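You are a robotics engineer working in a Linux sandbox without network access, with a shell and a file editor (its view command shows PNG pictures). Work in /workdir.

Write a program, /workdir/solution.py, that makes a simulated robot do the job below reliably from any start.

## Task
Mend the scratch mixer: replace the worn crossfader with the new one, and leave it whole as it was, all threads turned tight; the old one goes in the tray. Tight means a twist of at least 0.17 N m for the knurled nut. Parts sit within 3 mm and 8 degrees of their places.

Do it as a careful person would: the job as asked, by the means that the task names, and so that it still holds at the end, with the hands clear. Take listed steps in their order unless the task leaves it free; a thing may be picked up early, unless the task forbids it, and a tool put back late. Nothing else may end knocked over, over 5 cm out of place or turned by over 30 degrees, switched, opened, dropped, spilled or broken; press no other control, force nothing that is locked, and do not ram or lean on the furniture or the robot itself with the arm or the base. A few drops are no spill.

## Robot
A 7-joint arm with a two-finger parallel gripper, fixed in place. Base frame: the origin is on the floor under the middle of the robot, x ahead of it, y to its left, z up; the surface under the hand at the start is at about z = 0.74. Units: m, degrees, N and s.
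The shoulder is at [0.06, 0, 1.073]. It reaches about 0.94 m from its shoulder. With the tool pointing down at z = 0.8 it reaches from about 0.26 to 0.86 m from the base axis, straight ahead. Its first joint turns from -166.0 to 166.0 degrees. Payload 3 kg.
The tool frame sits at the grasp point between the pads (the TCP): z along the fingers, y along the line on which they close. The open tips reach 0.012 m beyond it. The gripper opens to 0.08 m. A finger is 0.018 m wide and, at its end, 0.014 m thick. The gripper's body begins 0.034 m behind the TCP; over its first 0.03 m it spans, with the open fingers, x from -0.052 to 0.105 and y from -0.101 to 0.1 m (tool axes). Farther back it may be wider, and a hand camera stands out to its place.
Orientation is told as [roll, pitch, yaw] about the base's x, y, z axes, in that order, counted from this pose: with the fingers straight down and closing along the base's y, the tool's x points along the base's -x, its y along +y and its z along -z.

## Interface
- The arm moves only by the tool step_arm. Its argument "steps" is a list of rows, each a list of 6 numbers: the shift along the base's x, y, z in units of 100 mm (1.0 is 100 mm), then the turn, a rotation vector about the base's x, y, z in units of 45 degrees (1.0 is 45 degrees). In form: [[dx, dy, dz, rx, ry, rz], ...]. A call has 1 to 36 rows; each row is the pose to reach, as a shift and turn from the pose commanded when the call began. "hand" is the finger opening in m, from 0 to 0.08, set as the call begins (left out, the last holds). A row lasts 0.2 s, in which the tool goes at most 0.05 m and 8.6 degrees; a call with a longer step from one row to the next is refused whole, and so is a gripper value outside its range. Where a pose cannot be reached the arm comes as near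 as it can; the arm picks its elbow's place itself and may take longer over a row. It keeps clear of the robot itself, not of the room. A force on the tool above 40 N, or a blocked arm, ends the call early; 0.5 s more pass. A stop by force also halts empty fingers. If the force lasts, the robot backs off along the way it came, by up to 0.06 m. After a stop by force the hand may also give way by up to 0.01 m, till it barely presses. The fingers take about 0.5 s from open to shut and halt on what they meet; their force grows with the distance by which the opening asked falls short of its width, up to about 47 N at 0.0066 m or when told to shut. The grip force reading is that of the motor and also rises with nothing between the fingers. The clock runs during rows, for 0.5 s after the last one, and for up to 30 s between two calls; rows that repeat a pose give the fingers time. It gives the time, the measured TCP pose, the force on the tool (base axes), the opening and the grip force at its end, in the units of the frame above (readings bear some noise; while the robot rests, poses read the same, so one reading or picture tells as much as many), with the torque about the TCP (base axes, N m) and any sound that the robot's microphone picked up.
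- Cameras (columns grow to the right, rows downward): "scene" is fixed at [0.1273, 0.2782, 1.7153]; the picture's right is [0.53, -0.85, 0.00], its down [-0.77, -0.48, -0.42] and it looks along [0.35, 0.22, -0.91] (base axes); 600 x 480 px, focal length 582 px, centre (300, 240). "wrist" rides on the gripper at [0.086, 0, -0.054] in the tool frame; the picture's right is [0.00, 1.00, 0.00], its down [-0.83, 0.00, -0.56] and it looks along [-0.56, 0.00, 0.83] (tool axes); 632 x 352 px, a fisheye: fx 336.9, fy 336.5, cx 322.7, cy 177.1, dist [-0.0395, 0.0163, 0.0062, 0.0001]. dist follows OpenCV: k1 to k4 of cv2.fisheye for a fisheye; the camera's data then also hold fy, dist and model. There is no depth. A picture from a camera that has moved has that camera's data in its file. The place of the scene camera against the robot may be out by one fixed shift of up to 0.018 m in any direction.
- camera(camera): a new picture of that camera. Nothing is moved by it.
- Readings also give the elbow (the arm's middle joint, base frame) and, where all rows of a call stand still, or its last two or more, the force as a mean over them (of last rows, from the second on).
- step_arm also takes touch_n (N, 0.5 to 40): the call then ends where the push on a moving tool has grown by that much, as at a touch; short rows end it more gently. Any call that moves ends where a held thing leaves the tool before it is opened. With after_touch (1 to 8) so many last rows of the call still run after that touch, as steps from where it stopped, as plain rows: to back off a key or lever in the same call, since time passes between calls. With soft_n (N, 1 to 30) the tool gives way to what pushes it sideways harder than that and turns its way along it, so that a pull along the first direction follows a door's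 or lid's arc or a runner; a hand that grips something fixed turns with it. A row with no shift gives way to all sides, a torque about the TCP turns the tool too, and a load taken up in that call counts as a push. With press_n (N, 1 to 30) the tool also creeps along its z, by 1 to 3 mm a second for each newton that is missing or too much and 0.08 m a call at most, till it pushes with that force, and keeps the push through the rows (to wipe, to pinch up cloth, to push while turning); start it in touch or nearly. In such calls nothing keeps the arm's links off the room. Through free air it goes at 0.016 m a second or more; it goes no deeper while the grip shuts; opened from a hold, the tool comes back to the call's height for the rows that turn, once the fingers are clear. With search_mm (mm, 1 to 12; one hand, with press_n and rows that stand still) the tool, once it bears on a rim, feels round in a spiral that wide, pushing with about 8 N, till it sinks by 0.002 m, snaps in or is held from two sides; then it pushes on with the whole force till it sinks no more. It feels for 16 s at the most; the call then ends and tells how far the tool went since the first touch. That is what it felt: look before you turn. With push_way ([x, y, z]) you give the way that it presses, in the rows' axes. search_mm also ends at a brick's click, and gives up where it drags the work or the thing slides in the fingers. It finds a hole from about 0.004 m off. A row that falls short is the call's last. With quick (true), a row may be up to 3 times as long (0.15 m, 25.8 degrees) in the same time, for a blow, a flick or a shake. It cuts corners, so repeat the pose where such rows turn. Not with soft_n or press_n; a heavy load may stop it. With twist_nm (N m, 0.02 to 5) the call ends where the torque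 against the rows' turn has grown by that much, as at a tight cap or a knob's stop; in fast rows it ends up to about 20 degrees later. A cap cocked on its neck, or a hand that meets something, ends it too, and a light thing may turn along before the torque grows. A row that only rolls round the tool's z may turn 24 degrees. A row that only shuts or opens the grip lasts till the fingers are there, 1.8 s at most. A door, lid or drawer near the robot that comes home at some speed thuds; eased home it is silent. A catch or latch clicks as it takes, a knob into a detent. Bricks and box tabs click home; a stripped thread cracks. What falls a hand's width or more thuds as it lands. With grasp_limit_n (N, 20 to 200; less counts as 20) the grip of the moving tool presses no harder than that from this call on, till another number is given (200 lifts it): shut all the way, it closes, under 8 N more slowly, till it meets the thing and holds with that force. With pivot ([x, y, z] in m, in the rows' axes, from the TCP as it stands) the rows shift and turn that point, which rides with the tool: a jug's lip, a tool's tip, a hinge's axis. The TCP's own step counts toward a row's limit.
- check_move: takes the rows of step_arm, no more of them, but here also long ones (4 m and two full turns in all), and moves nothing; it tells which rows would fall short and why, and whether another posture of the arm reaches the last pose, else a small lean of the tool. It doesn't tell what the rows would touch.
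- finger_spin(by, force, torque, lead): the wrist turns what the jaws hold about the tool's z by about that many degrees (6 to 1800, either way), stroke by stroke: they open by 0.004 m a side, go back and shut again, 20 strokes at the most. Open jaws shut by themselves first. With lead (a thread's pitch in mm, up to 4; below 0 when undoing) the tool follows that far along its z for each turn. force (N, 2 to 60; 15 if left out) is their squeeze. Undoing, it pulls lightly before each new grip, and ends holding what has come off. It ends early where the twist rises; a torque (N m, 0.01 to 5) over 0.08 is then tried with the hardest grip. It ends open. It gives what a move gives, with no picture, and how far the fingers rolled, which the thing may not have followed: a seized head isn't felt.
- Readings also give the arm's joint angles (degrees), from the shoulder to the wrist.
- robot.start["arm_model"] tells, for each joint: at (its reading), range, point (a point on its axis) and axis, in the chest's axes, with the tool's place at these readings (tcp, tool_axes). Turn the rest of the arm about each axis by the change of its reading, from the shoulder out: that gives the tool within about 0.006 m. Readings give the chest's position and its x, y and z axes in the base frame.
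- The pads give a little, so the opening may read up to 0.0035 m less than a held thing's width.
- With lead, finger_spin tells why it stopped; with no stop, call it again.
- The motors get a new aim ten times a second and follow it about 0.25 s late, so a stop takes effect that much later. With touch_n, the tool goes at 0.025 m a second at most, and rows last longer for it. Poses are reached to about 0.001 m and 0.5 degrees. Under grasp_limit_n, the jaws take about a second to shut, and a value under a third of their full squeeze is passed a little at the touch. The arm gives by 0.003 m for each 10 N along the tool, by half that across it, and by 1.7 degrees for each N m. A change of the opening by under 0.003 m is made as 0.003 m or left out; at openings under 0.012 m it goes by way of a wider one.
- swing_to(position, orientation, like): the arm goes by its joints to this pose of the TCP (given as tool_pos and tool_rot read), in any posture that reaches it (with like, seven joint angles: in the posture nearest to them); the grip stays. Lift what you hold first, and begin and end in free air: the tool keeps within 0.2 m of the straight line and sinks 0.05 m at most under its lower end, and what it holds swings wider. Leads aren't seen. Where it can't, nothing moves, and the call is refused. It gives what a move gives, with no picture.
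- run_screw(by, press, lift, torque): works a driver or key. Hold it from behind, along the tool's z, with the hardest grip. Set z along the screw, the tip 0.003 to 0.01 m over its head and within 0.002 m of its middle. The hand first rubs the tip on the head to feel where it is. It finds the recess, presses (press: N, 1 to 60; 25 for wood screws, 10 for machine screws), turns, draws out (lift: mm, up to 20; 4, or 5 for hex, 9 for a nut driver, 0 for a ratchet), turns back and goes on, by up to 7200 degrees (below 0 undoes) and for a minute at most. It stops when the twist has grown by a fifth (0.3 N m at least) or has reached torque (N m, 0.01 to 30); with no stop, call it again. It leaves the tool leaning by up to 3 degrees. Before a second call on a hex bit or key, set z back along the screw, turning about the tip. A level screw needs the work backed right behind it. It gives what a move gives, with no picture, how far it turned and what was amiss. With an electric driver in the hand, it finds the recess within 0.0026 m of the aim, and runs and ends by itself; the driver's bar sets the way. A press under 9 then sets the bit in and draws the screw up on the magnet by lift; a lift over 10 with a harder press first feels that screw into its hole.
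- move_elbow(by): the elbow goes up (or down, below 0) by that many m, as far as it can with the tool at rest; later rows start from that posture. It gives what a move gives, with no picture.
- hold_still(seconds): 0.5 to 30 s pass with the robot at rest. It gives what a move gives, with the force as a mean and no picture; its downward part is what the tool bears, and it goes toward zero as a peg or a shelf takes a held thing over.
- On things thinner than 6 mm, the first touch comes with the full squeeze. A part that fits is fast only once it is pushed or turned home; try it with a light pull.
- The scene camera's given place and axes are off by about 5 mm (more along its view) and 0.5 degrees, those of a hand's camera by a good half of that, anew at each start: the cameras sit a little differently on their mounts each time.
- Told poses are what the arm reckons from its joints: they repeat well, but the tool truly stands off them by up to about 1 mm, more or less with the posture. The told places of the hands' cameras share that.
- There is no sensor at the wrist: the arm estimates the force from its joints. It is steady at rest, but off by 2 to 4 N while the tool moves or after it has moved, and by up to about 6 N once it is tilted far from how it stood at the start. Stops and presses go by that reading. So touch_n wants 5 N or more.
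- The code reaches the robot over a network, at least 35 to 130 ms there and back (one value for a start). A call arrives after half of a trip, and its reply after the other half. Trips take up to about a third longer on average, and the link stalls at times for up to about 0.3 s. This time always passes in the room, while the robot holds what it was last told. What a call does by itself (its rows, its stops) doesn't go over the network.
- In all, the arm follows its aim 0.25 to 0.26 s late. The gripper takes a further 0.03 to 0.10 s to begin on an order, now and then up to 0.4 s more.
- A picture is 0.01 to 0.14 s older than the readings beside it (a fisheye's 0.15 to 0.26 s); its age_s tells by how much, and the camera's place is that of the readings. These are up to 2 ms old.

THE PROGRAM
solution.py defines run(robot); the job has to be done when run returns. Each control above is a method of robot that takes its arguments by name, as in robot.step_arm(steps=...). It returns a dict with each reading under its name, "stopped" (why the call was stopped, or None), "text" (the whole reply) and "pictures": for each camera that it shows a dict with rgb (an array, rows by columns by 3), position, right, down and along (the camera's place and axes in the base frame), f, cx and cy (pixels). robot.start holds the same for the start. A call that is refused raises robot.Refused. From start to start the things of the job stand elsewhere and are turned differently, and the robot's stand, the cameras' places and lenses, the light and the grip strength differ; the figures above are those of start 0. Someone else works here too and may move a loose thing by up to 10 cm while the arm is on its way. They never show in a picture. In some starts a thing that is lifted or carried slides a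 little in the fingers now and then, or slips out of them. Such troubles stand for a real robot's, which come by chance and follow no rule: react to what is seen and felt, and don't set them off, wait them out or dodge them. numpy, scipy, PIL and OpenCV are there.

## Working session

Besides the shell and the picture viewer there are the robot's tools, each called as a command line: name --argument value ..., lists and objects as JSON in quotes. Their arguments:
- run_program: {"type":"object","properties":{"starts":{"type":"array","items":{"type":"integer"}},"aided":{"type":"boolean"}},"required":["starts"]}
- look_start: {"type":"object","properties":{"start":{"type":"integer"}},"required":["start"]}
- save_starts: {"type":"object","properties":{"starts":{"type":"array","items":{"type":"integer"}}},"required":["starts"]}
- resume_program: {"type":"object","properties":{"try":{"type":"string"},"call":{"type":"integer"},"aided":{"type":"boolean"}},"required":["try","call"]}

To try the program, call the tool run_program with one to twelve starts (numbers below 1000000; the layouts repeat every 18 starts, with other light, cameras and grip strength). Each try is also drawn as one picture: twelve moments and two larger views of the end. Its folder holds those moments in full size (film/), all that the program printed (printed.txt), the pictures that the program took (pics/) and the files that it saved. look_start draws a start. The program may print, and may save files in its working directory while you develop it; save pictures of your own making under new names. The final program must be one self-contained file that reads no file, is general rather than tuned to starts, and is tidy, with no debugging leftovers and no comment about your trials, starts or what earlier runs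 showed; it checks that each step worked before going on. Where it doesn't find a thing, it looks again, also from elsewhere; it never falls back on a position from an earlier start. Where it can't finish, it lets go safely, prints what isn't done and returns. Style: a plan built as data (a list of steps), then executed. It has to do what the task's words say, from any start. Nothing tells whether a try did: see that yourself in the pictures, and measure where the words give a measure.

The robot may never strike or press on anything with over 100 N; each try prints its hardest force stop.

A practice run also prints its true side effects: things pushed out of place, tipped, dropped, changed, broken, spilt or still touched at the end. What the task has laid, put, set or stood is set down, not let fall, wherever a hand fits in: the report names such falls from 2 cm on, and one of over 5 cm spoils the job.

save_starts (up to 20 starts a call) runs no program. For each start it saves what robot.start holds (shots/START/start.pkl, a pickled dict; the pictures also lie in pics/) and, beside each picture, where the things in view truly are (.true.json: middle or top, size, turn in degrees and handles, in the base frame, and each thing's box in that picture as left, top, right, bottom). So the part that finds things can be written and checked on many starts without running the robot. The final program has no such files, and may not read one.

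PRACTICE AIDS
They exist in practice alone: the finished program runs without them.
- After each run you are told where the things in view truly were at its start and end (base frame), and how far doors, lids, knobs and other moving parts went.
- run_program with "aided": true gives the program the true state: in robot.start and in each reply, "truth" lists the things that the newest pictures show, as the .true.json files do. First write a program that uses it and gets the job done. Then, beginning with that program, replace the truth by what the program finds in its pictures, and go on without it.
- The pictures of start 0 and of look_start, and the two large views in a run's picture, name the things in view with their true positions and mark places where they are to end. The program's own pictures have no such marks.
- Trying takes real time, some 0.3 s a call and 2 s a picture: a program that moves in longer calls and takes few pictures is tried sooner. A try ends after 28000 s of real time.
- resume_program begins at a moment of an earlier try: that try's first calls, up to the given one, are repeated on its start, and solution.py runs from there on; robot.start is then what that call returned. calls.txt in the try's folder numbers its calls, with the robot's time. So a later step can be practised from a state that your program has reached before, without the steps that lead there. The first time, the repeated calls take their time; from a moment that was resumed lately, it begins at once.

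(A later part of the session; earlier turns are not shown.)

```bash
cd /workdir && cat src/g_shop.py src/h_hand.py
```

```text
# ------------------------------------------------------------------ knowing where things are

# Tool places and yaws in the mixer's frame from which the hand camera's mounting is worked out.
CLOSE_UPS = [((0.07, -0.02, 0.15), 45), ((0.0, 0.0, 0.125), 90),
             ((-0.07, -0.02, 0.15), 135), ((0.0, 0.0, 0.13), 180)]
NEAREST, FARTHEST = 0.3, 0.95  # the distances from the robot between which things are sought
EXPECTED, UNLIKELY = 0.07, -0.1  # added to the score of a pose that is as expected, or askew


def overview(azimuth, from_behind=False):
    radius, yaw = (0.6, azimuth + 140) if from_behind else (0.39, azimuth)
    return tool_at(radius * heading(azimuth) + (TABLE_Z + 0.35) * UP, yaw)


class Workshop:
    """The arm, the mixer, the parts and the room around them."""

    def __init__(self, robot):
        self.arm = Arm(robot)
        self.parts = make_parts()
        self.trim = np.eye(4)
        self.mixer = self.bench = self.snag = None

    def look(self, tool=None, wide_open=False, **options):
        """A view from the hand camera, from this pose if one is given."""
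        if wide_open and not self.arm.load:
            options["hand"] = 0.08
        if tool is not None:
            self.arm.travel(tool, **options)
        view = View(self.arm.picture("wrist"), self.trim,
                    draw_fingers(self.arm.gap).at(self.arm.pose))
        part = self.arm.load
        if part is None:
            return view
        self.see_hold(part, view)
        return view.behind(part.shape.at(self.arm.pose @ part.hold))

    def see_hold(self, part, view):
        """Note how a part now sits in the fingers; tells whether it is seen there."""
        tool = self.arm.pose

        def fitted(x, z, pitch, leeway=1.0):
            return edge_fit([view], part.shape, tool @ shift(x, 0, z) @ turn(y=pitch) @ part.hold,
                            leeway * np.array([0.004, 0.0007, 0.004, 1, 6, 1]), axes=tool[:3, :3])

        best = max((fitted(0, z, 0) for z in (0, 0.004)), key=support_of)
        if support_of(best) < 0.6:
            best = max((fitted(x, z, pitch) for x in (-0.006, 0, 0.006)
                        for z in (-0.004, 0.003, 0.01) for pitch in (-15, 0, 15)), key=support_of)
        seen, support = inverse(tool) @ best[0], support_of(best)
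        moved = np.linalg.norm(place_of(seen) - place_of(part.hold)) > 0.0015 \
            or np.linalg.norm(turn_between(part.hold, seen)) > 3
        if moved and support > max(0.5, support_of(fitted(0, 0, 0, 0.03)) + 0.04):
            part.hold = seen
        return support > 0.5

    def assembly(self, without=None):
        seated = [part for part in self.parts.values() if part.seated and part is not without]
        return Shape.join(draw_mixer(), *[part.shape.at(part.fit.seat) for part in seated])

    def loose(self, without=None):
        return [part for part in self.parts.values() if part.pose is not None
                and not part.seated and part not in (without, self.arm.load)]

    def stands(self):
        return [part for part in self.loose() if part.is_nut() and part.upright()]

    def seat_of(self, part):
        return self.mixer @ part.fit.seat

    def find_mixer(self):
        """Pick the mixer out in a wide view, and make sure of it from above."""
        shape, ahead = self.assembly(), bearing(place_of(self.arm.pose))
        for side in (None, 0, 40, -40, 80, -80):
            view = View(self.arm.picture("scene")) if side is None \
                else self.look(overview(ahead + side))
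            found = hunt(view, shape, [(UPRIGHT, range(0, 360, 15))], "black", TABLE_Z,
                         0.4 * heading(ahead), 0.7)
            score, pose = max(found, key=score_of, default=(0, None))
            if score > 0.4:
                view = self.look(pose @ tool_at((0, -0.04, 0.25), 90))
                score, pose = recognise(view, shape, [pose], 0.04)
                if score > 0.4:
                    self.mixer = pose
                    return view
        raise Setback("the mixer is not to be found")

    def track_mixer(self, view):
        pose, support, _ = edge_fit([view], self.assembly(), self.mixer, (0.003, 0.003, 0, 0, 0, 1))
        if support < 0.45:
            self.find_mixer()
            raise Setback("the mixer was not where it had been")
        self.mixer = pose

    def calibrate(self, views):
        views = views + [self.look(self.mixer @ tool_at(*close_up)) for close_up in CLOSE_UPS]
        mixer, support, trim = edge_fit(views, self.assembly(), self.mixer, FLAT,
                                        (8, 6, 4, 3, 2, 1, 0.7, 0.7), trim=np.eye(4))
        if support < 0.55:
            raise Setback("the views of the mixer do not agree")
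        self.mixer, self.trim = mixer, trim
        return views

    def map_bench(self, views):
        """Map what stands on the table; the things of the job are kept apart from the map."""
        ahead = bearing(place_of(self.mixer))
        wide = [self.look(overview(ahead + side)) for side in (25, -10, -45)]
        wide += [self.look(overview(ahead + side, True)) for side in (-45, -20, 10)]
        self.bench = Bench(wide + views, 0.4 * heading(ahead))
        for shape in self.things():
            self.bench.forget(shape)
        return wide

    def things(self, without=None):
        """The mixer with what is on it, then the loose parts."""
        return [self.assembly(without).at(self.mixer), *map(Part.placed, self.loose(without))]

    def grounds_at(self, part, places):
        """The colour of what a part would rest on at each place; empty beyond the table."""
        cover, tray = self.parts["cover"], self.parts["tray"]
        grounds = np.where(self.bench.table, "table", "").astype("U6")
        if tray.pose is not None and part is not tray:
            grounds[self.bench.patch(tray.placed().corners)] = "yellow"
        grounds[self.bench.patch(apply(self.mixer, draw_mixer().corners))] = "black"
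        if cover.seated:
            grounds[self.bench.patch(apply(self.seat_of(cover), cover.shape.corners))] = "red"
        return grounds[tuple(np.moveaxis(self.bench.cells(places), -1, 0))]

    def ground_under(self, part, pose):
        return str(self.grounds_at(part, apply(pose, part.shape.middle())))

    def in_search_of(self, part, view):
        return view.among(Shape.join(*self.things(without=part)))

    def sightings(self, part, view, near, reach):
        """The scores and poses with which a view may show the part, the likeliest first."""
        taken = [place_of(other.pose) for other in self.loose(part) if other.colour == part.colour]
        taken += [place_of(self.seat_of(other)) for other in self.parts.values() if other.seated]
        controls, found = apply(self.mixer, CONTROLS), []
        view = self.in_search_of(part, view)
        for ground, level in GROUNDS.items():
            hunted = hunt(view, part.shape, part.rests, part.colour, TABLE_Z + level, near, reach,
                          lambda places: self.grounds_at(part, places) == ground)
            found += [(score, pose) for score, pose in hunted
                      if score > 0.6 * part.sure and part.may_be_at(pose)
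                      and self.ground_under(part, pose) == ground
                      and all(apart(place_of(pose), place) > 0.012 for place in taken)
                      and apart(apply(pose, part.shape.middle()), controls).min() > 0.022]
        return sorted(found, key=score_of, reverse=True)

    def shows(self, view, part, others=()):
        """Tells whether the part is about where it was, or as otherwise sighted; notes where."""
        found = list(others)
        if part.pose is not None and part.may_be_at(part.pose):
            score, pose = recognise(self.in_search_of(part, view), part.shape, [part.pose], 0.015)
            found.append((score + EXPECTED, pose))
        score, pose = max(found, key=score_of, default=(0, None))
        if score <= part.sure:
            return False
        if part.pose is not None and pose[2, 2] > 0.9 and pose[:3, 0] @ part.pose[:3, 0] < 0:
            pose = pose @ turn(z=180)
        part.pose = pose
        return True

    def lies_still(self, part):
        """Tells whether a part is in sight from here, and at one place in two pictures running."""
        for _ in range(2):
            before = place_of(part.pose)
            if not self.shows(self.look(), part):
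                return False
            if apart(before, place_of(part.pose)) < 0.003:
                return True
        return False

    def look_at(self, place, level, sides=(0, 45, -45, 90, -90, 135)):
        """A view of a place from the handiest pose at this level, else from where the hand is."""
        outward, back = heading(bearing(place)), 0.45 * (level - CRUISE_Z)
        tools = [tool_at([*(place - back * heading(yaw) + out * outward)[:2], level], yaw)
                 for out in (0, -0.06, 0.04, -0.12) for yaw in bearing(place) + np.array(sides)]
        costs = self.awkwardness(tools, 0.08) + 0.01 * np.arange(len(tools))
        index = self.first_in_reach(tools, costs, 3 * BUMP)
        return self.look(None if index is None else tools[index], wide_open=True)

    def confirm(self, part, pose):
        """Look closely for a part at a pose or right beside it; in doubt, from a second side."""
        place = apply(pose, part.shape.middle())
        for _ in range(2 if NEAREST < radius_of(place) < FARTHEST else 0):
            view = self.look_at(place, CRUISE_Z)
            found = self.sightings(part, view, place, 0.05)
            for _, flat in found[:2] if part.fit else []:
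                score, pose = propped(self.in_search_of(part, view), part.shape, flat)
                found.append((score + UNLIKELY, pose))
            if self.shows(view, part, found):
                return True
            if all(score < 0.8 * part.sure for score, _ in found):
                break
            self.arm.shunned.append(self.arm.aim)
        return False

    def searches(self, part):
        """Wider and wider views, each with the place and the reach of a search in it."""
        if part.pose is not None:
            near = place_of(part.pose)
            for sides in (0, 30, -30), (90, 120, -90):
                yield self.look_at(near, TABLE_Z + 0.2, sides), near, 0.2
        for azimuth in bearing(place_of(self.mixer)) + np.array([-10, 25, 55, -45, -75]):
            yield self.look(overview(azimuth), wide_open=True), 0.6 * heading(azimuth), 0.4

    def locate(self, part):
        """Find a loose part: where it was, then around there, then all over the bench."""
        if part.pose is not None:
            near_seat = part.fit and apart(place_of(part.pose), place_of(self.seat_of(part))) < 0.03
            if near_seat and self.on_seat(part) or self.confirm(part, part.pose):
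                return
        tried = []
        for search in self.searches(part):
            for _, pose in self.sightings(part, *search)[:2]:
                if all(apart(place_of(pose), place) > 0.02 for place in tried):
                    tried.append(place_of(pose))
                    if self.confirm(part, pose):
                        return
        part.misses.clear()
        raise Setback(f"the {part.name} is not to be found")

    def in_tray(self, part):
        """See whether the tray's floor shows a good patch of the part's colour."""
        tray = self.parts["tray"]
        view = self.look_at(place_of(tray.pose), CRUISE_Z)
        floor = np.broadcast_arrays(np.linspace(-58, 58, 30)[:, None], np.linspace(-43, 43, 22), 12)
        pixels = view.project(apply(tray.pose, np.stack(floor, -1) / 1000))
        return ((view.sample(view.match(part.colour), pixels) > 0.5).mean() > 0.06
                and (view.sample(view.match(tray.colour), pixels) > 0.5).mean() > 0.3)

    def over_seat(self, part):
        """Look at the mixer from above a part's seat, and note where it stands now."""
        tool = at_least(raised(self.seat_of(part) @ part.top_grip.frame, 0.04), CRUISE_Z)
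        view = self.look(tool, wide_open=True)
        self.track_mixer(view)
        return view

    def standoff(self, part, view):
        """How far a part stands above its seat; a lot if it is not seen there."""
        seat = self.seat_of(part)
        view = view.behind(self.assembly(part).at(self.mixer))
        tries = [edge_fit([view], part.shape, raised(seat, height), (5e-4, 5e-4, 0.004, 0, 0, 0))
                 for height in np.arange(0, part.fit.entry + 0.002, 0.004)]
        pose, support, _ = max(tries, key=support_of)
        return pose[2, 3] - seat[2, 3] if support > 0.5 else np.inf

    def on_seat(self, part):
        """See whether a part is on its seat, home or not."""
        height = self.standoff(part, self.over_seat(part))
        part.seated = height < 0.04
        if part.seated or part.pose is None:
            part.pose = raised(self.seat_of(part), height if 0.002 < height < 0.04 else 0)
        return part.seated

    def note_snag(self):
        """Fingers that are stopped twice at one place have found something that the map lacks."""
        place = place_of(self.arm.pose)
        if self.snag is not None and apart(self.snag, place) < 0.01:
            points = apply(self.arm.pose, underside(self.arm.gap))
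            self.bench.block(points[points[:, 2] < TABLE_Z + 0.03])
        self.snag = place

    def awkwardness(self, tools, opening, without=None, more=np.zeros((0, 3))):
        """For each tool pose, a cost for crowding and strain; more points may ride along."""
        tools = np.asarray(tools)
        points = np.concatenate([hand_points(tools, opening), carried(tools, more)], axis=1)
        mixer, *things = self.things(without)
        return self.bench.crowding(points, mixer, things) + self.arm.strain(tools)

    def first_in_reach(self, tools, costs, limit=np.inf):
        """Which of the tool poses in reach costs least; None if none keeps to a given limit."""
        for index in np.argsort(costs)[:25]:
            if costs[index] < limit and self.arm.can_reach(tools[index]):
                return index
        if limit == np.inf:
            raise Setback("no pose is in reach")
        return None


# ------------------------------------------------------------------ handling

HOVER = 0.055
ON_NUT = shift(z=NUT_HEIGHT)


def grasp(shop, part, grip):
    """Come down on a part and shut the fingers on it."""
    arm, tool = shop.arm, part.pose @ grip.frame
    arm.travel(raised(tool, 0.035 if part.seated else HOVER), hand=grip.opening)
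    if arm.feel(tool) and arm.pose[2, 3] > tool[2, 3] + 0.002:
        shop.note_snag()
        raise Setback(f"the fingers met something on their way to the {part.name}")
    arm.fingers(0, grip.force)
    if abs(arm.gap - grip.width) > 0.003:
        raise Setback(f"the fingers missed the {part.name}")
    x, _, z = place_of(inverse(arm.pose) @ tool)
    part.grip, part.hold = grip, shift(x, 0, z) @ inverse(grip.frame)


def let_go(shop):
    part = shop.arm.unload()
    shop.arm.fingers(part.grip.opening)


def take(shop, part, grips, limit=np.inf):
    """Lift a loose part with the handiest of the grips; tells whether one was handy enough."""
    arm = shop.arm
    spins = range(0, 360, 20 if part.is_nut() else 180) if abs(part.pose[2, 2]) > 0.9 else [0]
    choices = [(spin, grip) for spin in spins for grip in grips]
    tools = [part.pose @ turn(z=spin) @ grip.frame for spin, grip in choices]
    costs = [shop.awkwardness([tool], grip.opening, part)[0] + grip.cost
             + 3 * (spin == 180 and not part.is_nut())
             for tool, (spin, grip) in zip(tools, choices)]
    index = shop.first_in_reach(tools, costs, limit)
    if index is None:
        arm.shunned += tools
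        return False
    spin, grip = choices[index]
    part.pose = part.pose @ turn(z=spin)
    arm.travel(raised(tools[index], HOVER), hand=grip.opening)
    if not shop.lies_still(part):
        raise Setback(f"the {part.name} is no longer where it was")
    part.misses.append(place_of(part.pose))
    grasp(shop, part, grip)
    if not shop.see_hold(part, shop.look()):
        raise Setback(f"the {part.name} is not rightly between the fingers")
    arm.load, part.misses = part, []
    arm.rise(HOVER)
    return True


def apron(part, pose):
    """Points on the table under and closely around a part."""
    corners = part.shape.at(pose).corners
    middle = corners.mean(0)
    outward = unit((corners - middle) * [1, 1, 0])
    hull = cv2.convexHull(np.float32((corners + 0.015 * outward)[:, :2].copy()))[:, 0]
    grid = middle[:2] + 0.012 * (np.argwhere(np.ones((17, 17))) - 8)
    grid = grid[[cv2.pointPolygonTest(hull, tuple(point), False) >= 0 for point in grid]]
    return np.c_[grid, np.full(len(grid), TABLE_Z)]


def free_spot(shop, later=None):
    """The handiest pose for the load on the table; later is a grip that has to have room there."""
    part = shop.arm.load
    tilts = [(part.grip.down, range(0, 360, 15))]
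    rests = np.array(resting_poses(part.shape, tilts, (0, 0), TABLE_Z))
    around = apply(part.hold @ inverse(rests[0]), apron(part, rests[0]))
    places, margins = shop.bench.places()
    radii, way = radius_of(places), apart(places, place_of(shop.mixer))
    costs = 0.7 * way + 25 * np.maximum(0.07 + np.abs(part.shape.corners).max() - margins, 0)
    usable = (radii > 0.4) & (radii < 0.76) & (way < 0.6) & (costs < 1.5)
    poses = np.array([shift(*place) @ rests for place in places[usable]]).reshape(-1, 4, 4)
    tools = poses @ inverse(part.hold)
    costs = np.repeat(costs[usable], len(rests))
    costs += shop.awkwardness(tools, part.grip.opening, more=around)
    if later is not None:
        tools = poses @ later.frame
        costs += shop.awkwardness(tools, later.opening)
    return poses[shop.first_in_reach(tools, costs)]


def spot_on_nut(shop, nuts):
    """The best of the nuts as a stand for the fader in the hand, and the fader's pose on it."""
    part, choices, costs = shop.arm.load, [], []
    for nut in nuts:
        poses = np.array([shift(*place_of(nut.pose)) @ turn(z=yaw) @ ON_NUT
                          for yaw in range(0, 360, 10)])
        choices += [(nut, pose) for pose in poses]
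        costs += list(shop.awkwardness(poses @ inverse(part.hold), part.grip.opening, nut)
                      + shop.arm.strain(poses @ part.top_grip.frame))
    return choices[shop.first_in_reach([pose @ inverse(part.hold) for _, pose in choices], costs)]


def spot_in_tray(shop):
    """The load's pose in the tray; for a far tray the hand leans outward."""
    part, tray = shop.arm.load, shop.parts["tray"]
    sideways = heading(bearing(place_of(tray.pose)) + 90)
    choices = [(x, y, lean, yaw) for x in (-0.02, -0.01, 0, 0.01, 0.02) for y in (-0.015, 0, 0.015)
               for lean in (0, 6, 12, 18) for yaw in range(0, 360, 15)]
    tools = np.array([shift(*apply(tray.pose, (x, y, 0))) @ turn(*-lean * sideways)
                      @ tool_at((0, 0, 0), yaw) for x, y, lean, yaw in choices])
    tips = underside(part.grip.opening)
    points = carried(tools, np.vstack([part.shape.at(part.hold).corners, tips[tips[:, 2] > -0.01]]))
    tools[:, 2, 3] += TABLE_Z + TRAY_FLOOR - points[..., 2].min(1)
    extent = abs(apply(inverse(tray.pose), points)[..., :2]).max(1)
    costs = (shop.awkwardness(tools, part.grip.opening, tray) + np.abs(choices) @ [4, 6, 0.03, 0]
             + 200 * np.maximum(extent - [0.055, 0.040], 0).sum(1))
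    return tools[shop.first_in_reach(tools, costs)] @ part.hold


def set_down(shop, pose, on_table=True):
    """Lower the load till it bears, let go and draw back."""
    arm, part = shop.arm, shop.arm.load
    view = shop.look(raised(pose @ inverse(part.hold), HOVER))
    ground = apron(part, pose)
    covered = (view.sample(view.match("table"), view.project(ground)[None]) < 0.15).mean()
    if covered < 0.15 or not on_table:
        tool = pose @ inverse(part.hold)
        arm.travel(raised(tool, 0.025))
        arm.feel(raised(tool, -0.009))
    height = (arm.pose @ part.hold)[2, 3] - pose[2, 3]
    if height > 0.006 and on_table:
        shop.bench.block(ground)
    if not -0.004 < height <= 0.006:
        raise Setback(f"the {part.name} does not come to rest where it is meant to")
    let_go(shop)
    part.pose = raised(part.pose, -height)
    arm.rise(HOVER)


def park(shop):
    """Put the load by, with room for what comes next, and see how it stands there.

    The new fader would topple on its pins, so a nut serves as its stand.
    """
    part, fader = shop.arm.load, shop.parts["new fader"]
    if part is fader and part.grip.down is UPRIGHT and shop.stands():
        nut, _ = spot_on_nut(shop, shop.stands())
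        shop.locate(nut)
        if not nut.upright():
            raise Setback(f"the {nut.name} is no use as a stand")
        set_down(shop, spot_on_nut(shop, [nut])[1], on_table=False)
    else:
        later = part.rest_like(part.grip.down).tipping or part.top_grip
        if part.is_nut() and later is part.top_grip and not (fader.seated or fader.upright()):
            later = fader.rests[-1].tipping
            later = later._replace(frame=ON_NUT @ turn(z=-90) @ later.frame)
        set_down(shop, free_spot(shop, later))
    if not shop.shows(shop.look(), part):
        shop.locate(part)
```

```bash
cd /workdir && cat src/i_job.py dev/hook.py dev/lg.sh
```

```text
# ------------------------------------------------------------------ work on the mixer

STROKE = 125  # a stroke of the wrist goes this far to either side of its middle
STROKES = 10  # enough for the length of a stud's thread
PITCH, THREAD = 0.0008, 0.005  # of the studs, and how far a nut travels on them
NUT_FREE, NUT_LIGHT, NUT_FIRM = 0.033, 0.022, 0.016  # openings of the fingers
TIGHT = 0.3  # N m; well over what the task asks, as the arm's sense of twist is rough


def twirl(shop, nut, way, squeeze, strokes):
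    """Turn the nut between the fingers stroke by stroke: way 1 undoes it, way -1 does it up."""
    arm, lowest = shop.arm, (shop.seat_of(nut) @ nut.top_grip.frame)[2, 3]
    for _ in range(strokes):
        arm.roll(-way * STROKE, NUT_FREE)
        level = np.clip(arm.aim[2, 3] + way * PITCH * STROKE / 180, lowest, lowest + THREAD)
        arm.roll(way * STROKE, squeeze, level - arm.aim[2, 3])
    arm.roll(0, NUT_FREE)


def unseat(shop, part):
    """Take a part off the mixer."""
    arm = shop.arm
    if not shop.on_seat(part):
        raise Setback(f"the {part.name} is not on its seat")
    grasp(shop, part, part.top_grip)
    if part.is_nut():
        twirl(shop, part, 1, NUT_FIRM, STROKES)
        arm.fingers(0, part.grip.force)
    start = arm.aim
    arm.load, part.seated = part, False
    if arm.feel(raised(start, part.fit.entry + 0.008), part.fit.push + 5):
        arm.follow([start])
        let_go(shop)
        part.seated = True
        raise Setback(f"the {part.name} is still held fast")
    arm.rise(0.02)


def insert(shop, part):
    """Bring the load down on its seat, feel it in and push it home."""
    arm = shop.arm
    shop.over_seat(part)
    if not part.held_well():
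        raise Setback(f"the {part.name} has slid in the fingers")
    tool = shop.seat_of(part) @ inverse(part.hold)
    thread = THREAD if part.is_nut() else 0.0

    def height():
        return arm.pose[2, 3] - tool[2, 3] - thread

    arm.travel(raised(tool, part.fit.entry + 0.008))
    arm.feel(raised(tool, -0.005))
    if height() > 0.002:
        arm.press(part.fit.push, search_mm=3)
    if height() > 0.003:
        raise Setback(f"the {part.name} does not go onto its seat")
    if not part.is_nut():
        arm.press(part.fit.push)


def run_down(shop, nut):
    """Spin the nut in the fingers down its thread with a light grip."""
    shop.arm.roll(-STROKE, NUT_LIGHT)
    shop.arm.unload()
    nut.seated = True
    twirl(shop, nut, -1, NUT_LIGHT, STROKES - 1)


def tighten(shop, nut):
    """Turn a nut that is down with a firm grip, then feel that it takes the twist."""
    arm = shop.arm
    nut.pose = shop.seat_of(nut)
    grasp(shop, nut, nut.top_grip)
    for strokes in 3, 1, 1, 1:
        twirl(shop, nut, -1, NUT_FIRM, strokes)
        if arm.takes_twist(TIGHT):
            arm.fingers(nut.top_grip.opening)
            return
    raise Setback(f"the {nut.name} does not get tight")


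def check_seat(shop, part):
    shop.arm.rise(0.03)
    if shop.standoff(part, shop.over_seat(part)) > 0.002:
        view = shop.look(shop.mixer @ tool_at((0, 0, 0.13), 100))
        shop.track_mixer(view)
        if shop.standoff(part, view) > 0.002:
            raise Setback(f"the {part.name} is not home")


# ------------------------------------------------------------------ the steps of the job

def survey(shop):
    wide = shop.map_bench(shop.calibrate([shop.find_mixer()]))
    for part in shop.parts["tray"], shop.parts["new fader"]:
        found = [sighting for view in wide[:2]
                 for sighting in shop.sightings(part, view, place_of(shop.mixer), 0.45)]
        part.pose = max(found, key=score_of, default=(0, None))[1]
        shop.locate(part)
        shop.bench.forget(part.placed())


def pick_up(shop, part, leeway=1.0):
    """Get a part into the hand from wherever it is.

    One that lies is taken so as to tip it, unless that is more awkward than the leeway.
    """
    if shop.arm.load is part:
        return
    if not part.seated:
        shop.locate(part)
    if part.seated:
        unseat(shop, part)
        return
    rest = part.rest_like(part.pose)
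    if not (rest.tipping and take(shop, part, [rest.tipping], leeway)):
        take(shop, part, [*rest.grips, *map(laid_over, rest.grips)])


def set_aside(shop, part):
    for leeway in 1.0, 2.5, BUMP, 2 * BUMP:
        if part.name == "new fader" and shop.arm.load is not part and not shop.stands():
            set_aside(shop, shop.parts["right nut"])
        pick_up(shop, part, leeway)
        park(shop)
        if part.upright():
            return
    raise Setback(f"the {part.name} does not stay upright")


def scrap(shop, part):
    if not (part.seated or shop.arm.load) and shop.in_tray(part):
        return
    pick_up(shop, part, leeway=0)
    shop.locate(shop.parts["tray"])
    set_down(shop, spot_in_tray(shop), on_table=False)
    if not shop.in_tray(part):
        raise Setback(f"the {part.name} is not in the tray")


def fit(shop, part):
    pick_up(shop, part)
    if not part.held_well():
        set_aside(shop, part)
        pick_up(shop, part)
    insert(shop, part)
    if part.is_nut():
        run_down(shop, part)
        check_seat(shop, part)
        tighten(shop, part)
    else:
        let_go(shop)
        part.seated = True
    check_seat(shop, part)


def stand_clear(shop):
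    shop.arm.travel(overview(bearing(place_of(shop.mixer))))


PLAN = [
    ("find the mixer, the tray and the new fader", survey),
    ("pull off the cap", set_aside, "cap"),
    ("undo the right nut", set_aside, "right nut"),
    ("stand the new fader up", set_aside, "new fader"),
    ("undo the left nut", set_aside, "left nut"),
    ("lift off the cover", set_aside, "cover"),
    ("put the worn fader in the tray", scrap, "worn fader"),
    ("plug in the new fader", fit, "new fader"),
    ("put the cover back", fit, "cover"),
    ("do the left nut up tight", fit, "left nut"),
    ("do the right nut up tight", fit, "right nut"),
    ("push the cap on", fit, "cap"),
    ("take the hand away", stand_clear),
]
ATTEMPTS = 10


def withdraw(arm):
    """Get up from the work; fingers that carry nothing let go first."""
    if not arm.load and arm.gap < 0.077:
        arm.fingers(min(arm.gap + 0.016, 0.08))
    arm.rise(max(CRUISE_Z - arm.aim[2, 3], 0.005))


def attempt(shop, title, action, *names):
    """Carry out one step, beginning afresh after a setback; tells whether it is done."""
    for count in range(ATTEMPTS):
        try:
            if count:
                withdraw(shop.arm)
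            action(shop, *[shop.parts[name] for name in names])
            return True
        except (Setback, shop.arm.robot.Refused) as trouble:
            print(f"{title}: {trouble}")
    return False


def give_up(shop):
    withdraw(shop.arm)
    if shop.arm.load:
        set_down(shop, free_spot(shop))
        withdraw(shop.arm)


def run(robot):
    shop = Workshop(robot)
    for index, step in enumerate(PLAN):
        if not attempt(shop, *step):
            attempt(shop, "let go", give_up)
            print("Not done:", "; ".join(title for title, *_ in PLAN[index:]))
            return
    print("Done: the new fader is in, the mixer is whole and the worn fader is in the tray.")


# ---- dev hook
import pickle, time, traceback, sys
LOG = open('log.txt', 'w', buffering=1)
DEV = dict(n=0, truth=[], t=0, views=0)
def log(*a): print(f"[{DEV['n']:3d} {DEV['t']:6.1f}]", *a, file=LOG)
def _f(p): return 'None' if p is None else '(%.1f %.1f %.1f yaw %.1f tilt %.1f)' % (*(p[:3, 3] * 1000), bearing(p[:3, 0]), angle_between(p[:3, 2], UP))
TN = {'cap': 'fader cap', 'cover': 'fader cover', 'worn fader': 'worn crossfader', 'new fader': 'new crossfader', 'tray': 'scrap tray', 'left nut': 'knurled nut', 'right nut': 'knurled nut', 'mixer': 'scratch mixer'}
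def _tr(name, near):
    c = [t for t in DEV['truth'] if t['name'] == TN[name]]
    if not c: return ''
    t = min(c, key=lambda t: np.linalg.norm(np.array(t.get('centre', t.get('top'))) - near))
    p = np.array(t.get('centre', t.get('top')))
    return 'TRUE d=%s yaw %s tilt %s' % (np.round((near - p) * 1000, 1).tolist(), t.get('yaw'), t.get('tilt'))
def _mid(part, pose): return apply(pose, part.shape.middle())
class Spy:
    def __init__(s, r): s.r = r; s.start = r.start; s.Refused = r.Refused
    def __getattr__(s, name):
        def call(**kw):
            d = getattr(s.r, name)(**kw); DEV['n'] += 1; DEV['t'] = d.get('time_s', DEV['t'])
            if d.get('truth'): DEV['truth'] = d['truth']
            if name == 'camera': return d
            extra = [l for l in d['text'].split('\n') if not l.startswith(('chest', 'elbow', 'joint', 'time_s', 'tool_', 'contact_', 'moment', 'finger_gap', 'grip_force', 'every row', 'mean force'))]
            k = {a: b for a, b in kw.items() if a not in ('steps', 'quick', 'push_way', 'grasp_limit_n')}
            if name == 'check_move':
                if extra: log('   check', extra[0][:200])
            else: log('  ', name if name != 'step_arm' else f"x{len(kw['steps'])}", k or '', np.round(np.array(d['tool_pos']) * 1000, 1).tolist(), d['tool_rot'], 'F', d['contact_force'], 'gap %.1f' % (d['finger_gap'] * 1000), 'J', *np.int32(d['joint angles']), ' / '.join(x for x in extra if not x.startswith('stops so far')).replace('the force on the tool changed by as much as was asked; the commanded pose now lies on the row\'s line, as far along as the tool got', 'TOUCH')[:300])
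            return d
        return call
def _wrap(owner, name, after=None, before=None):
    orig = owner[name] if isinstance(owner, dict) else getattr(owner, name)
    def w(*a, **k):
        if before: before(*a, **k)
        r = orig(*a, **k)
        if after: after(r, *a, **k)
        return r
    if isinstance(owner, dict): owner[name] = w
    else: setattr(owner, name, w)
G = globals()
def _state(shop): return {k: v for k, v in vars(shop).items() if k not in ('arm', 'bench', 'parts')} | {'parts': {n: {k: getattr(p, k) for k in ('pose', 'hold', 'seated')} for n, p in shop.parts.items()}, 'load': shop.arm.load and shop.arm.load.name, 'tool': shop.arm.pose, 'gap': shop.arm.gap}
def _pic(r, arm, camera):
    DEV['views'] += 1
    pickle.dump(dict(pic=r, state=_state(DEV['shop']), truth=DEV['truth']), open('v%03d.pkl' % DEV['views'], 'wb'))
    log('   view', DEV['views'], camera)
_wrap(Arm, 'picture', _pic)
_wrap(Workshop, '__init__', lambda r, s, robot: DEV.update(shop=s))
_wrap(G, 'edge_fit', lambda r, *a, **k: DEV.setdefault('sup', []).append(round(r[1], 2)))
_wrap(G, 'recognise', lambda r, *a, **k: DEV.update(rec=r))
_mx = lambda s: _f(s.mixer) + ' ' + _tr('mixer', apply(s.mixer, (0, .076, .0415)))
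_wrap(Workshop, 'find_mixer', lambda r, s: log('found mixer %.2f' % DEV['rec'][0], _mx(s)))
_wrap(Workshop, 'track_mixer', lambda r, s, v: log('mixer', DEV['sup'][-1], _mx(s)))
_wrap(Workshop, 'calibrate', lambda r, s, v: log('calibrated', DEV['sup'][-1], _mx(s), np.round(s.trim[:3, 3] * 1000, 1), np.round(turn_between(np.eye(4), s.trim), 2)))
_wrap(Workshop, 'map_bench', lambda r, s, *a: pickle.dump(vars(s.bench), open('bench.pkl', 'wb')))
_wrap(Workshop, 'shows', lambda r, s, v, p, others=(): log('shows', p.name, r, '%.2f' % DEV['rec'][0], ['%.2f' % o[0] for o in others], _f(p.pose), p.pose is not None and _tr(p.name, _mid(p, p.pose))))
_wrap(Workshop, 'in_tray', lambda r, s, p: log('in tray', r))
_wrap(Workshop, 'sightings', lambda r, s, p, *a: log('sightings', p.name, [('%.2f' % sc, _f(po)) for sc, po in r]))
_wrap(Workshop, 'standoff', lambda r, s, p, v: log('standoff', p.name, '%.1f' % (r * 1000), DEV['sup'][-3:], _tr(p.name, _mid(p, s.seat_of(p)))))
_wrap(Workshop, 'see_hold', lambda r, s, p, v: log('in hand', p.name, r, DEV['sup'][-3:], 'off', np.round((place_of(p.hold) - place_of(inverse(p.grip.frame))) * 1000, 1), np.round(turn_between(inverse(p.grip.frame), p.hold), 1), _tr(p.name, _mid(p, s.arm.pose @ p.hold))))
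_wrap(Workshop, 'first_in_reach', lambda r, s, tools, costs, *a: log('none of cost %.2f' % min(costs)) if r is None else log('chose cost %.2f (best %.2f)' % (costs[r], min(costs)), _f(tools[r]), 'wind %.0f' % wind_of(tools[r])))
_wrap(G, 'attempt', None, lambda shop, title, *a: log('=====', title))
_init = Setback.__init__
Setback.__init__ = lambda s, m: (log('!!!!! SETBACK', m), _init(s, m))[1]
_run = run
def run(robot):
    t0 = time.process_time()
    try: _run(Spy(robot))
    except Exception:
        log(traceback.format_exc()); print(traceback.format_exc()[-600:])
    print('t=%.0f calls=%d cpu=%.0f' % (DEV['t'], DEV['n'], time.process_time() - t0))
_wrap(Arm, 'untwist', None, lambda a: (log('UNTWIST', a.reading['joint angles']), print('untwist', DEV['n'], a.reading['joint angles'])))
_wrap(Arm, 'elbow_is_out', lambda r, a: r and log('ELBOW OUT'))
#!/bin/bash
# lg.sh run from-pattern count : filtered log
f=$(ls -d /workdir/runs/$1*)/log.txt
grep -v -E "view [0-9]+|x1[0-3] \{'hand': 0.0(33|16|21)\}" $f | sed -n "/$2/,\$p" | head -${3:-60} | cut -c1-${4:-230}
```

```bash
cd /workdir && dev/lg.sh 038_start69 "===== put the cover back" 70 260
```

```text
[235  416.8] ===== put the cover back
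[236  416.8] chose cost 0.01 (best 0.01) (520.2 -21.4 865.0 yaw -137.4 tilt 180.0) wind 0
[237  420.0]    x11 {'hand': 0.08} [520.2, -21.4, 858.9] [0.2, -0.1, 42.7] F [-0.4, -0.6, -0.5] gap 80.0 J 17 9 -19 145 7 26 -50 
[238  420.0] sightings cover [('0.78', '(520.2 -21.1 740.0 yaw 14.7 tilt 0.0)')]
[238  420.0] shows cover True 0.78 ['0.78', '0.69'] (520.2 -21.1 740.0 yaw -165.3 tilt 0.1) TRUE d=[-0.8, -0.1, 0.0] yaw -165.0 tilt 0
[239  420.0] chose cost 0.22 (best 0.22) (520.2 -21.1 755.0 yaw -165.3 tilt 179.9) wind -28
[240  423.1]    x8 {'hand': 0.0605} [520.1, -20.6, 806.5] [0.0, 0.2, 14.5] F [0.7, -0.6, 0.8] gap 60.1 J 20 18 -19 143 18 20 -30 
[241  423.1] shows cover False 0.00 [] (520.2 -21.1 740.0 yaw -165.3 tilt 0.1) TRUE d=[-17.8, -60.1, 0.0] yaw -170.0 tilt 0
[241  423.1] !!!!! SETBACK the cover is no longer where it was
[242  424.2]    x1 {'hand': 0.0761} [520.1, -20.7, 806.5] [0.0, 0.2, 14.5] F [0.7, -0.5, 1.0] gap 76.0 J 20 18 -19 143 18 20 -30 
[243  425.8]    x5  [520.5, -20.3, 863.4] [0.0, 0.2, 14.5] F [0.8, -0.2, -0.5] gap 76.0 J 24 8 -25 144 8 27 -22 
[244  425.8] chose cost 0.01 (best 0.01) (520.2 -21.1 865.0 yaw -137.3 tilt 180.0) wind 0
[245  427.1]    x3 {'hand': 0.08} [520.5, -20.5, 863.4] [0.1, 0.3, 42.6] F [0.6, -0.3, -0.6] gap 80.0 J 20 8 -22 144 6 27 -49 
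[246  427.1] sightings cover [('0.85', '(536.7 38.2 740.0 yaw 9.4 tilt 0.0)')]
[246  427.1] shows cover True 0.00 ['0.85', '0.75'] (536.7 38.2 740.0 yaw -170.6 tilt 0.0) TRUE d=[-1.3, -0.8, 0.0] yaw -170.0 tilt 0
[247  427.1] chose cost 7.21 (best 7.21) (536.7 38.2 755.0 yaw -170.6 tilt 180.0) wind -40
[248  430.0]    x7 {'hand': 0.0605} [537.0, 38.3, 808.8] [0.0, -0.1, 9.4] F [0.2, -1.0, -0.9] gap 60.1 J 26 19 -19 140 18 21 -17 
[249  430.0] shows cover True 0.81 [] (536.8 38.2 740.0 yaw -170.4 tilt 0.0) TRUE d=[-1.2, -0.8, 0.0] yaw -170.0 tilt 0
[250  431.2]    x2 {'hand': 0.0605} [536.7, 38.2, 810.0] [0.0, -0.1, 9.4] F [0.4, -1.1, -0.3] gap 60.1 J 26 19 -19 140 17 21 -17 
[251  435.2]    x19 {'touch_n': 7} [536.7, 37.8, 766.8] [0.0, -0.1, 9.4] F [0.3, 0.2, 2.1] gap 60.1 J 22 26 -14 138 22 16 -21 stopped in row 17: TOUCH
[251  435.2] !!!!! SETBACK the fingers met something on their way to the cover
[252  436.1]    x1 {'hand': 0.0761} [536.7, 37.8, 766.8] [0.0, -0.1, 9.4] F [0.6, -0.2, 1.2] gap 76.0 J 22 26 -14 138 22 16 -21 
[253  438.3]    x8  [536.4, 37.8, 864.6] [0.0, -0.1, 9.4] F [0.0, -0.9, -1.8] gap 76.0 J 29 10 -23 141 9 28 -11 
[254  438.3] chose cost 0.01 (best 0.01) (536.8 38.2 865.0 yaw -130.9 tilt 180.0) wind 0
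[255  439.8]    x4 {'hand': 0.08} [536.3, 37.9, 865.4] [0.1, -0.1, 49.2] F [1.0, -0.7, -0.7] gap 80.0 J 23 10 -18 141 6 28 -49 
[256  439.8] sightings cover [('0.85', '(537.0 38.2 740.0 yaw 9.3 tilt 0.0)')]
[256  439.8] shows cover True 0.85 ['0.85', '0.76'] (537.0 38.2 740.0 yaw -170.7 tilt 0.0) TRUE d=[-1.0, -0.8, 0.0] yaw -170.0 tilt 0
[257  439.8] chose cost 7.21 (best 7.21) (537.0 38.2 755.0 yaw -170.7 tilt 180.0) wind -40
[258  442.4]    x6 {'hand': 0.0605} [536.8, 37.9, 809.6] [-0.2, 0.2, 9.5] F [0.7, -1.0, 1.3] gap 60.1 J 26 19 -19 140 17 21 -17 
[259  442.4] shows cover True 0.86 [] (537.5 37.9 740.0 yaw -170.4 tilt 0.0) TRUE d=[-0.5, -1.1, 0.0] yaw -170.0 tilt 0
[260  443.6]    x2 {'hand': 0.0605} [536.8, 37.8, 809.5] [-0.2, 0.2, 9.6] F [0.5, -1.1, 1.4] gap 60.1 J 26 19 -19 140 17 21 -17 
[261  447.7]    x19 {'touch_n': 7} [537.9, 37.3, 766.5] [0.4, -0.1, 9.6] F [-2.1, -1.6, 4.6] gap 59.8 J 21 26 -13 138 22 16 -21 stopped in row 18: TOUCH
[261  447.7] !!!!! SETBACK the fingers met something on their way to the cover
[262  448.7]    x1 {'hand': 0.0758} [537.9, 37.4, 766.6] [0.4, 0.0, 9.6] F [-0.7, -0.1, -0.2] gap 76.0 J 21 26 -13 138 22 16 -21 
[263  450.9]    x8  [537.5, 38.3, 865.0] [0.3, -0.1, 9.6] F [-0.5, -0.6, -2.3] gap 76.0 J 28 10 -22 141 9 28 -11 
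[264  450.9] chose cost 0.01 (best 0.01) (537.5 37.9 865.0 yaw -131.0 tilt 180.0) wind 0
[265  452.4]    x4 {'hand': 0.08} [537.9, 38.5, 864.9] [0.1, -0.2, 49.2] F [0.7, -1.6, 0.1] gap 80.0 J 22 10 -17 141 6 28 -49 
[266  452.4] sightings cover []
[266  452.4] shows cover False 0.86 [] (537.5 37.9 740.0 yaw -170.4 tilt 0.0) TRUE d=[-0.5, -1.1, 0.0] yaw -170.0 tilt 0
[267  452.4] chose cost 0.02 (best 0.02) (509.5 19.0 940.0 yaw -146.0 tilt 180.0) wind -13
[268  454.3]    x5 {'hand': 0.08} [509.3, 18.9, 939.9] [-0.1, -0.1, 34.0] F [0.3, -0.8, -0.9] gap 80.0 J 22 -4 -20 145 -2 38 -29 
[269  454.3] sightings cover []
[270  454.3] chose cost 0.02 (best 0.02) (539.8 4.2 940.0 yaw -86.0 tilt 180.0) wind 49
[271  456.2]    x5 {'hand': 0.08} [540.0, 3.5, 939.8] [0.2, -0.2, 94.2] F [0.6, 0.3, -0.7] gap 80.0 J 22 0 -22 140 0 40 -94 
[272  456.2] sightings cover []
[273  458.5]    x7 {'hand': 0.08} [353.9, 163.2, 1090.4] [0.2, 0.0, 24.8] F [0.3, -0.1, -0.4] gap 80.0 J 24 -39 3 152 2 67 1 
[274  458.5] sightings cover []
[275  461.3]    x6 {'hand': 0.08} [196.2, 337.3, 1089.8] [0.0, 0.1, 59.6] F [0.3, 0.1, -0.9] gap 80.0 J 45 -36 19 148 12 66 -2 
[276  461.3] sightings cover []
[277  463.3]    x5 {'hand': 0.08} [1.7, 389.6, 1090.1] [0.1, 0.0, 89.8] F [1.6, -1.3, 0.2] gap 80.0 J 62 -33 32 143 18 67 -7 
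[278  463.3] sightings cover []
[279  466.5]    x12 {'hand': 0.08} [383.6, -69.3, 1089.3] [-0.2, 0.0, -10.4] F [-0.2, 0.0, -0.7] gap 80.0 J 1 -41 -11 153 -8 68 6 
[280  466.5] sightings cover []
[281  468.7]    x5 {'hand': 0.08} [297.3, -251.6, 1090.3] [0.1, 0.1, -40.4] F [0.7, 0.1, 0.0] gap 80.0 J -17 -41 -25 150 -17 69 9 
[282  468.7] sightings cover []
[282  468.7] !!!!! SETBACK the cover is not to be found
[283  470.3]    x2  [297.7, -251.5, 1095.6] [0.0, 0.0, -40.4] F [-0.1, 0.2, -1.2] gap 80.0 J -17 -41 -25 149 -17 70 9 
[284  470.3] chose cost 0.01 (best 0.01) (537.5 37.9 865.0 yaw -131.0 tilt 180.0) wind 0
[285  473.0]    x10 {'hand': 0.08} [538.3, 38.3, 864.6] [0.2, 0.0, 49.0] F [-0.7, -0.4, 0.0] gap 80.0 J 23 10 -17 141 6 28 -49 
[286  473.0] sightings cover [('0.86', '(537.4 37.9 740.0 yaw 9.4 tilt 0.0)')]
[286  473.0] shows cover True 0.86 ['0.86', '0.76'] (537.4 37.9 740.0 yaw -170.6 tilt 0.0) TRUE d=[-0.6, -1.1, 0.0] yaw -170.0 tilt 0
[287  473.0] chose cost 17.58 (best 17.58) (537.4 37.9 755.0 yaw -170.6 tilt 180.0) wind -40
[288  476.0]    x8 {'hand': 0.0605} [537.6, 37.8, 810.2] [-0.2, 0.0, 9.2] F [-0.9, -0.8, -1.0] gap 60.1 J 24 19 -17 140 15 21 -15 
[289  476.0] shows cover True 0.86 [] (536.7 38.7 740.0 yaw -170.4 tilt 0.0) TRUE d=[-1.3, -0.3, 0.0] yaw -170.0 tilt 0
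[290  477.1]    x2 {'hand': 0.0605} [536.7, 38.6, 810.2] [-0.2, 0.0, 9.8] F [-0.1, -1.6, -1.2] gap 60.1 J 24 19 -17 140 15 21 -16 
[291  481.1]    x19 {'touch_n': 7} [536.9, 38.2, 767.0] [-0.2, 0.0, 9.8] F [0.7, -0.2, 1.0] gap 60.1 J 21 26 -13 138 21 16 -20 stopped in row 17: TOUCH
[291  481.1] !!!!! SETBACK the fingers met something on their way to the cover
[292  482.1]    x1 {'hand': 0.0761} [536.9, 38.3, 767.0] [-0.2, 0.0, 9.8] F [-0.6, -0.3, 1.3] gap 76.0 J 21 26 -13 138 21 16 -20 
[293  484.3]    x8  [536.6, 38.1, 865.0] [-0.2, 0.0, 9.8] F [1.0, 1.2, -1.1] gap 76.0 J 28 10 -22 141 8 28 -11 
[294  484.3] chose cost 0.01 (best 0.01) (536.7 38.7 865.0 yaw -130.9 tilt 180.0) wind 0
```

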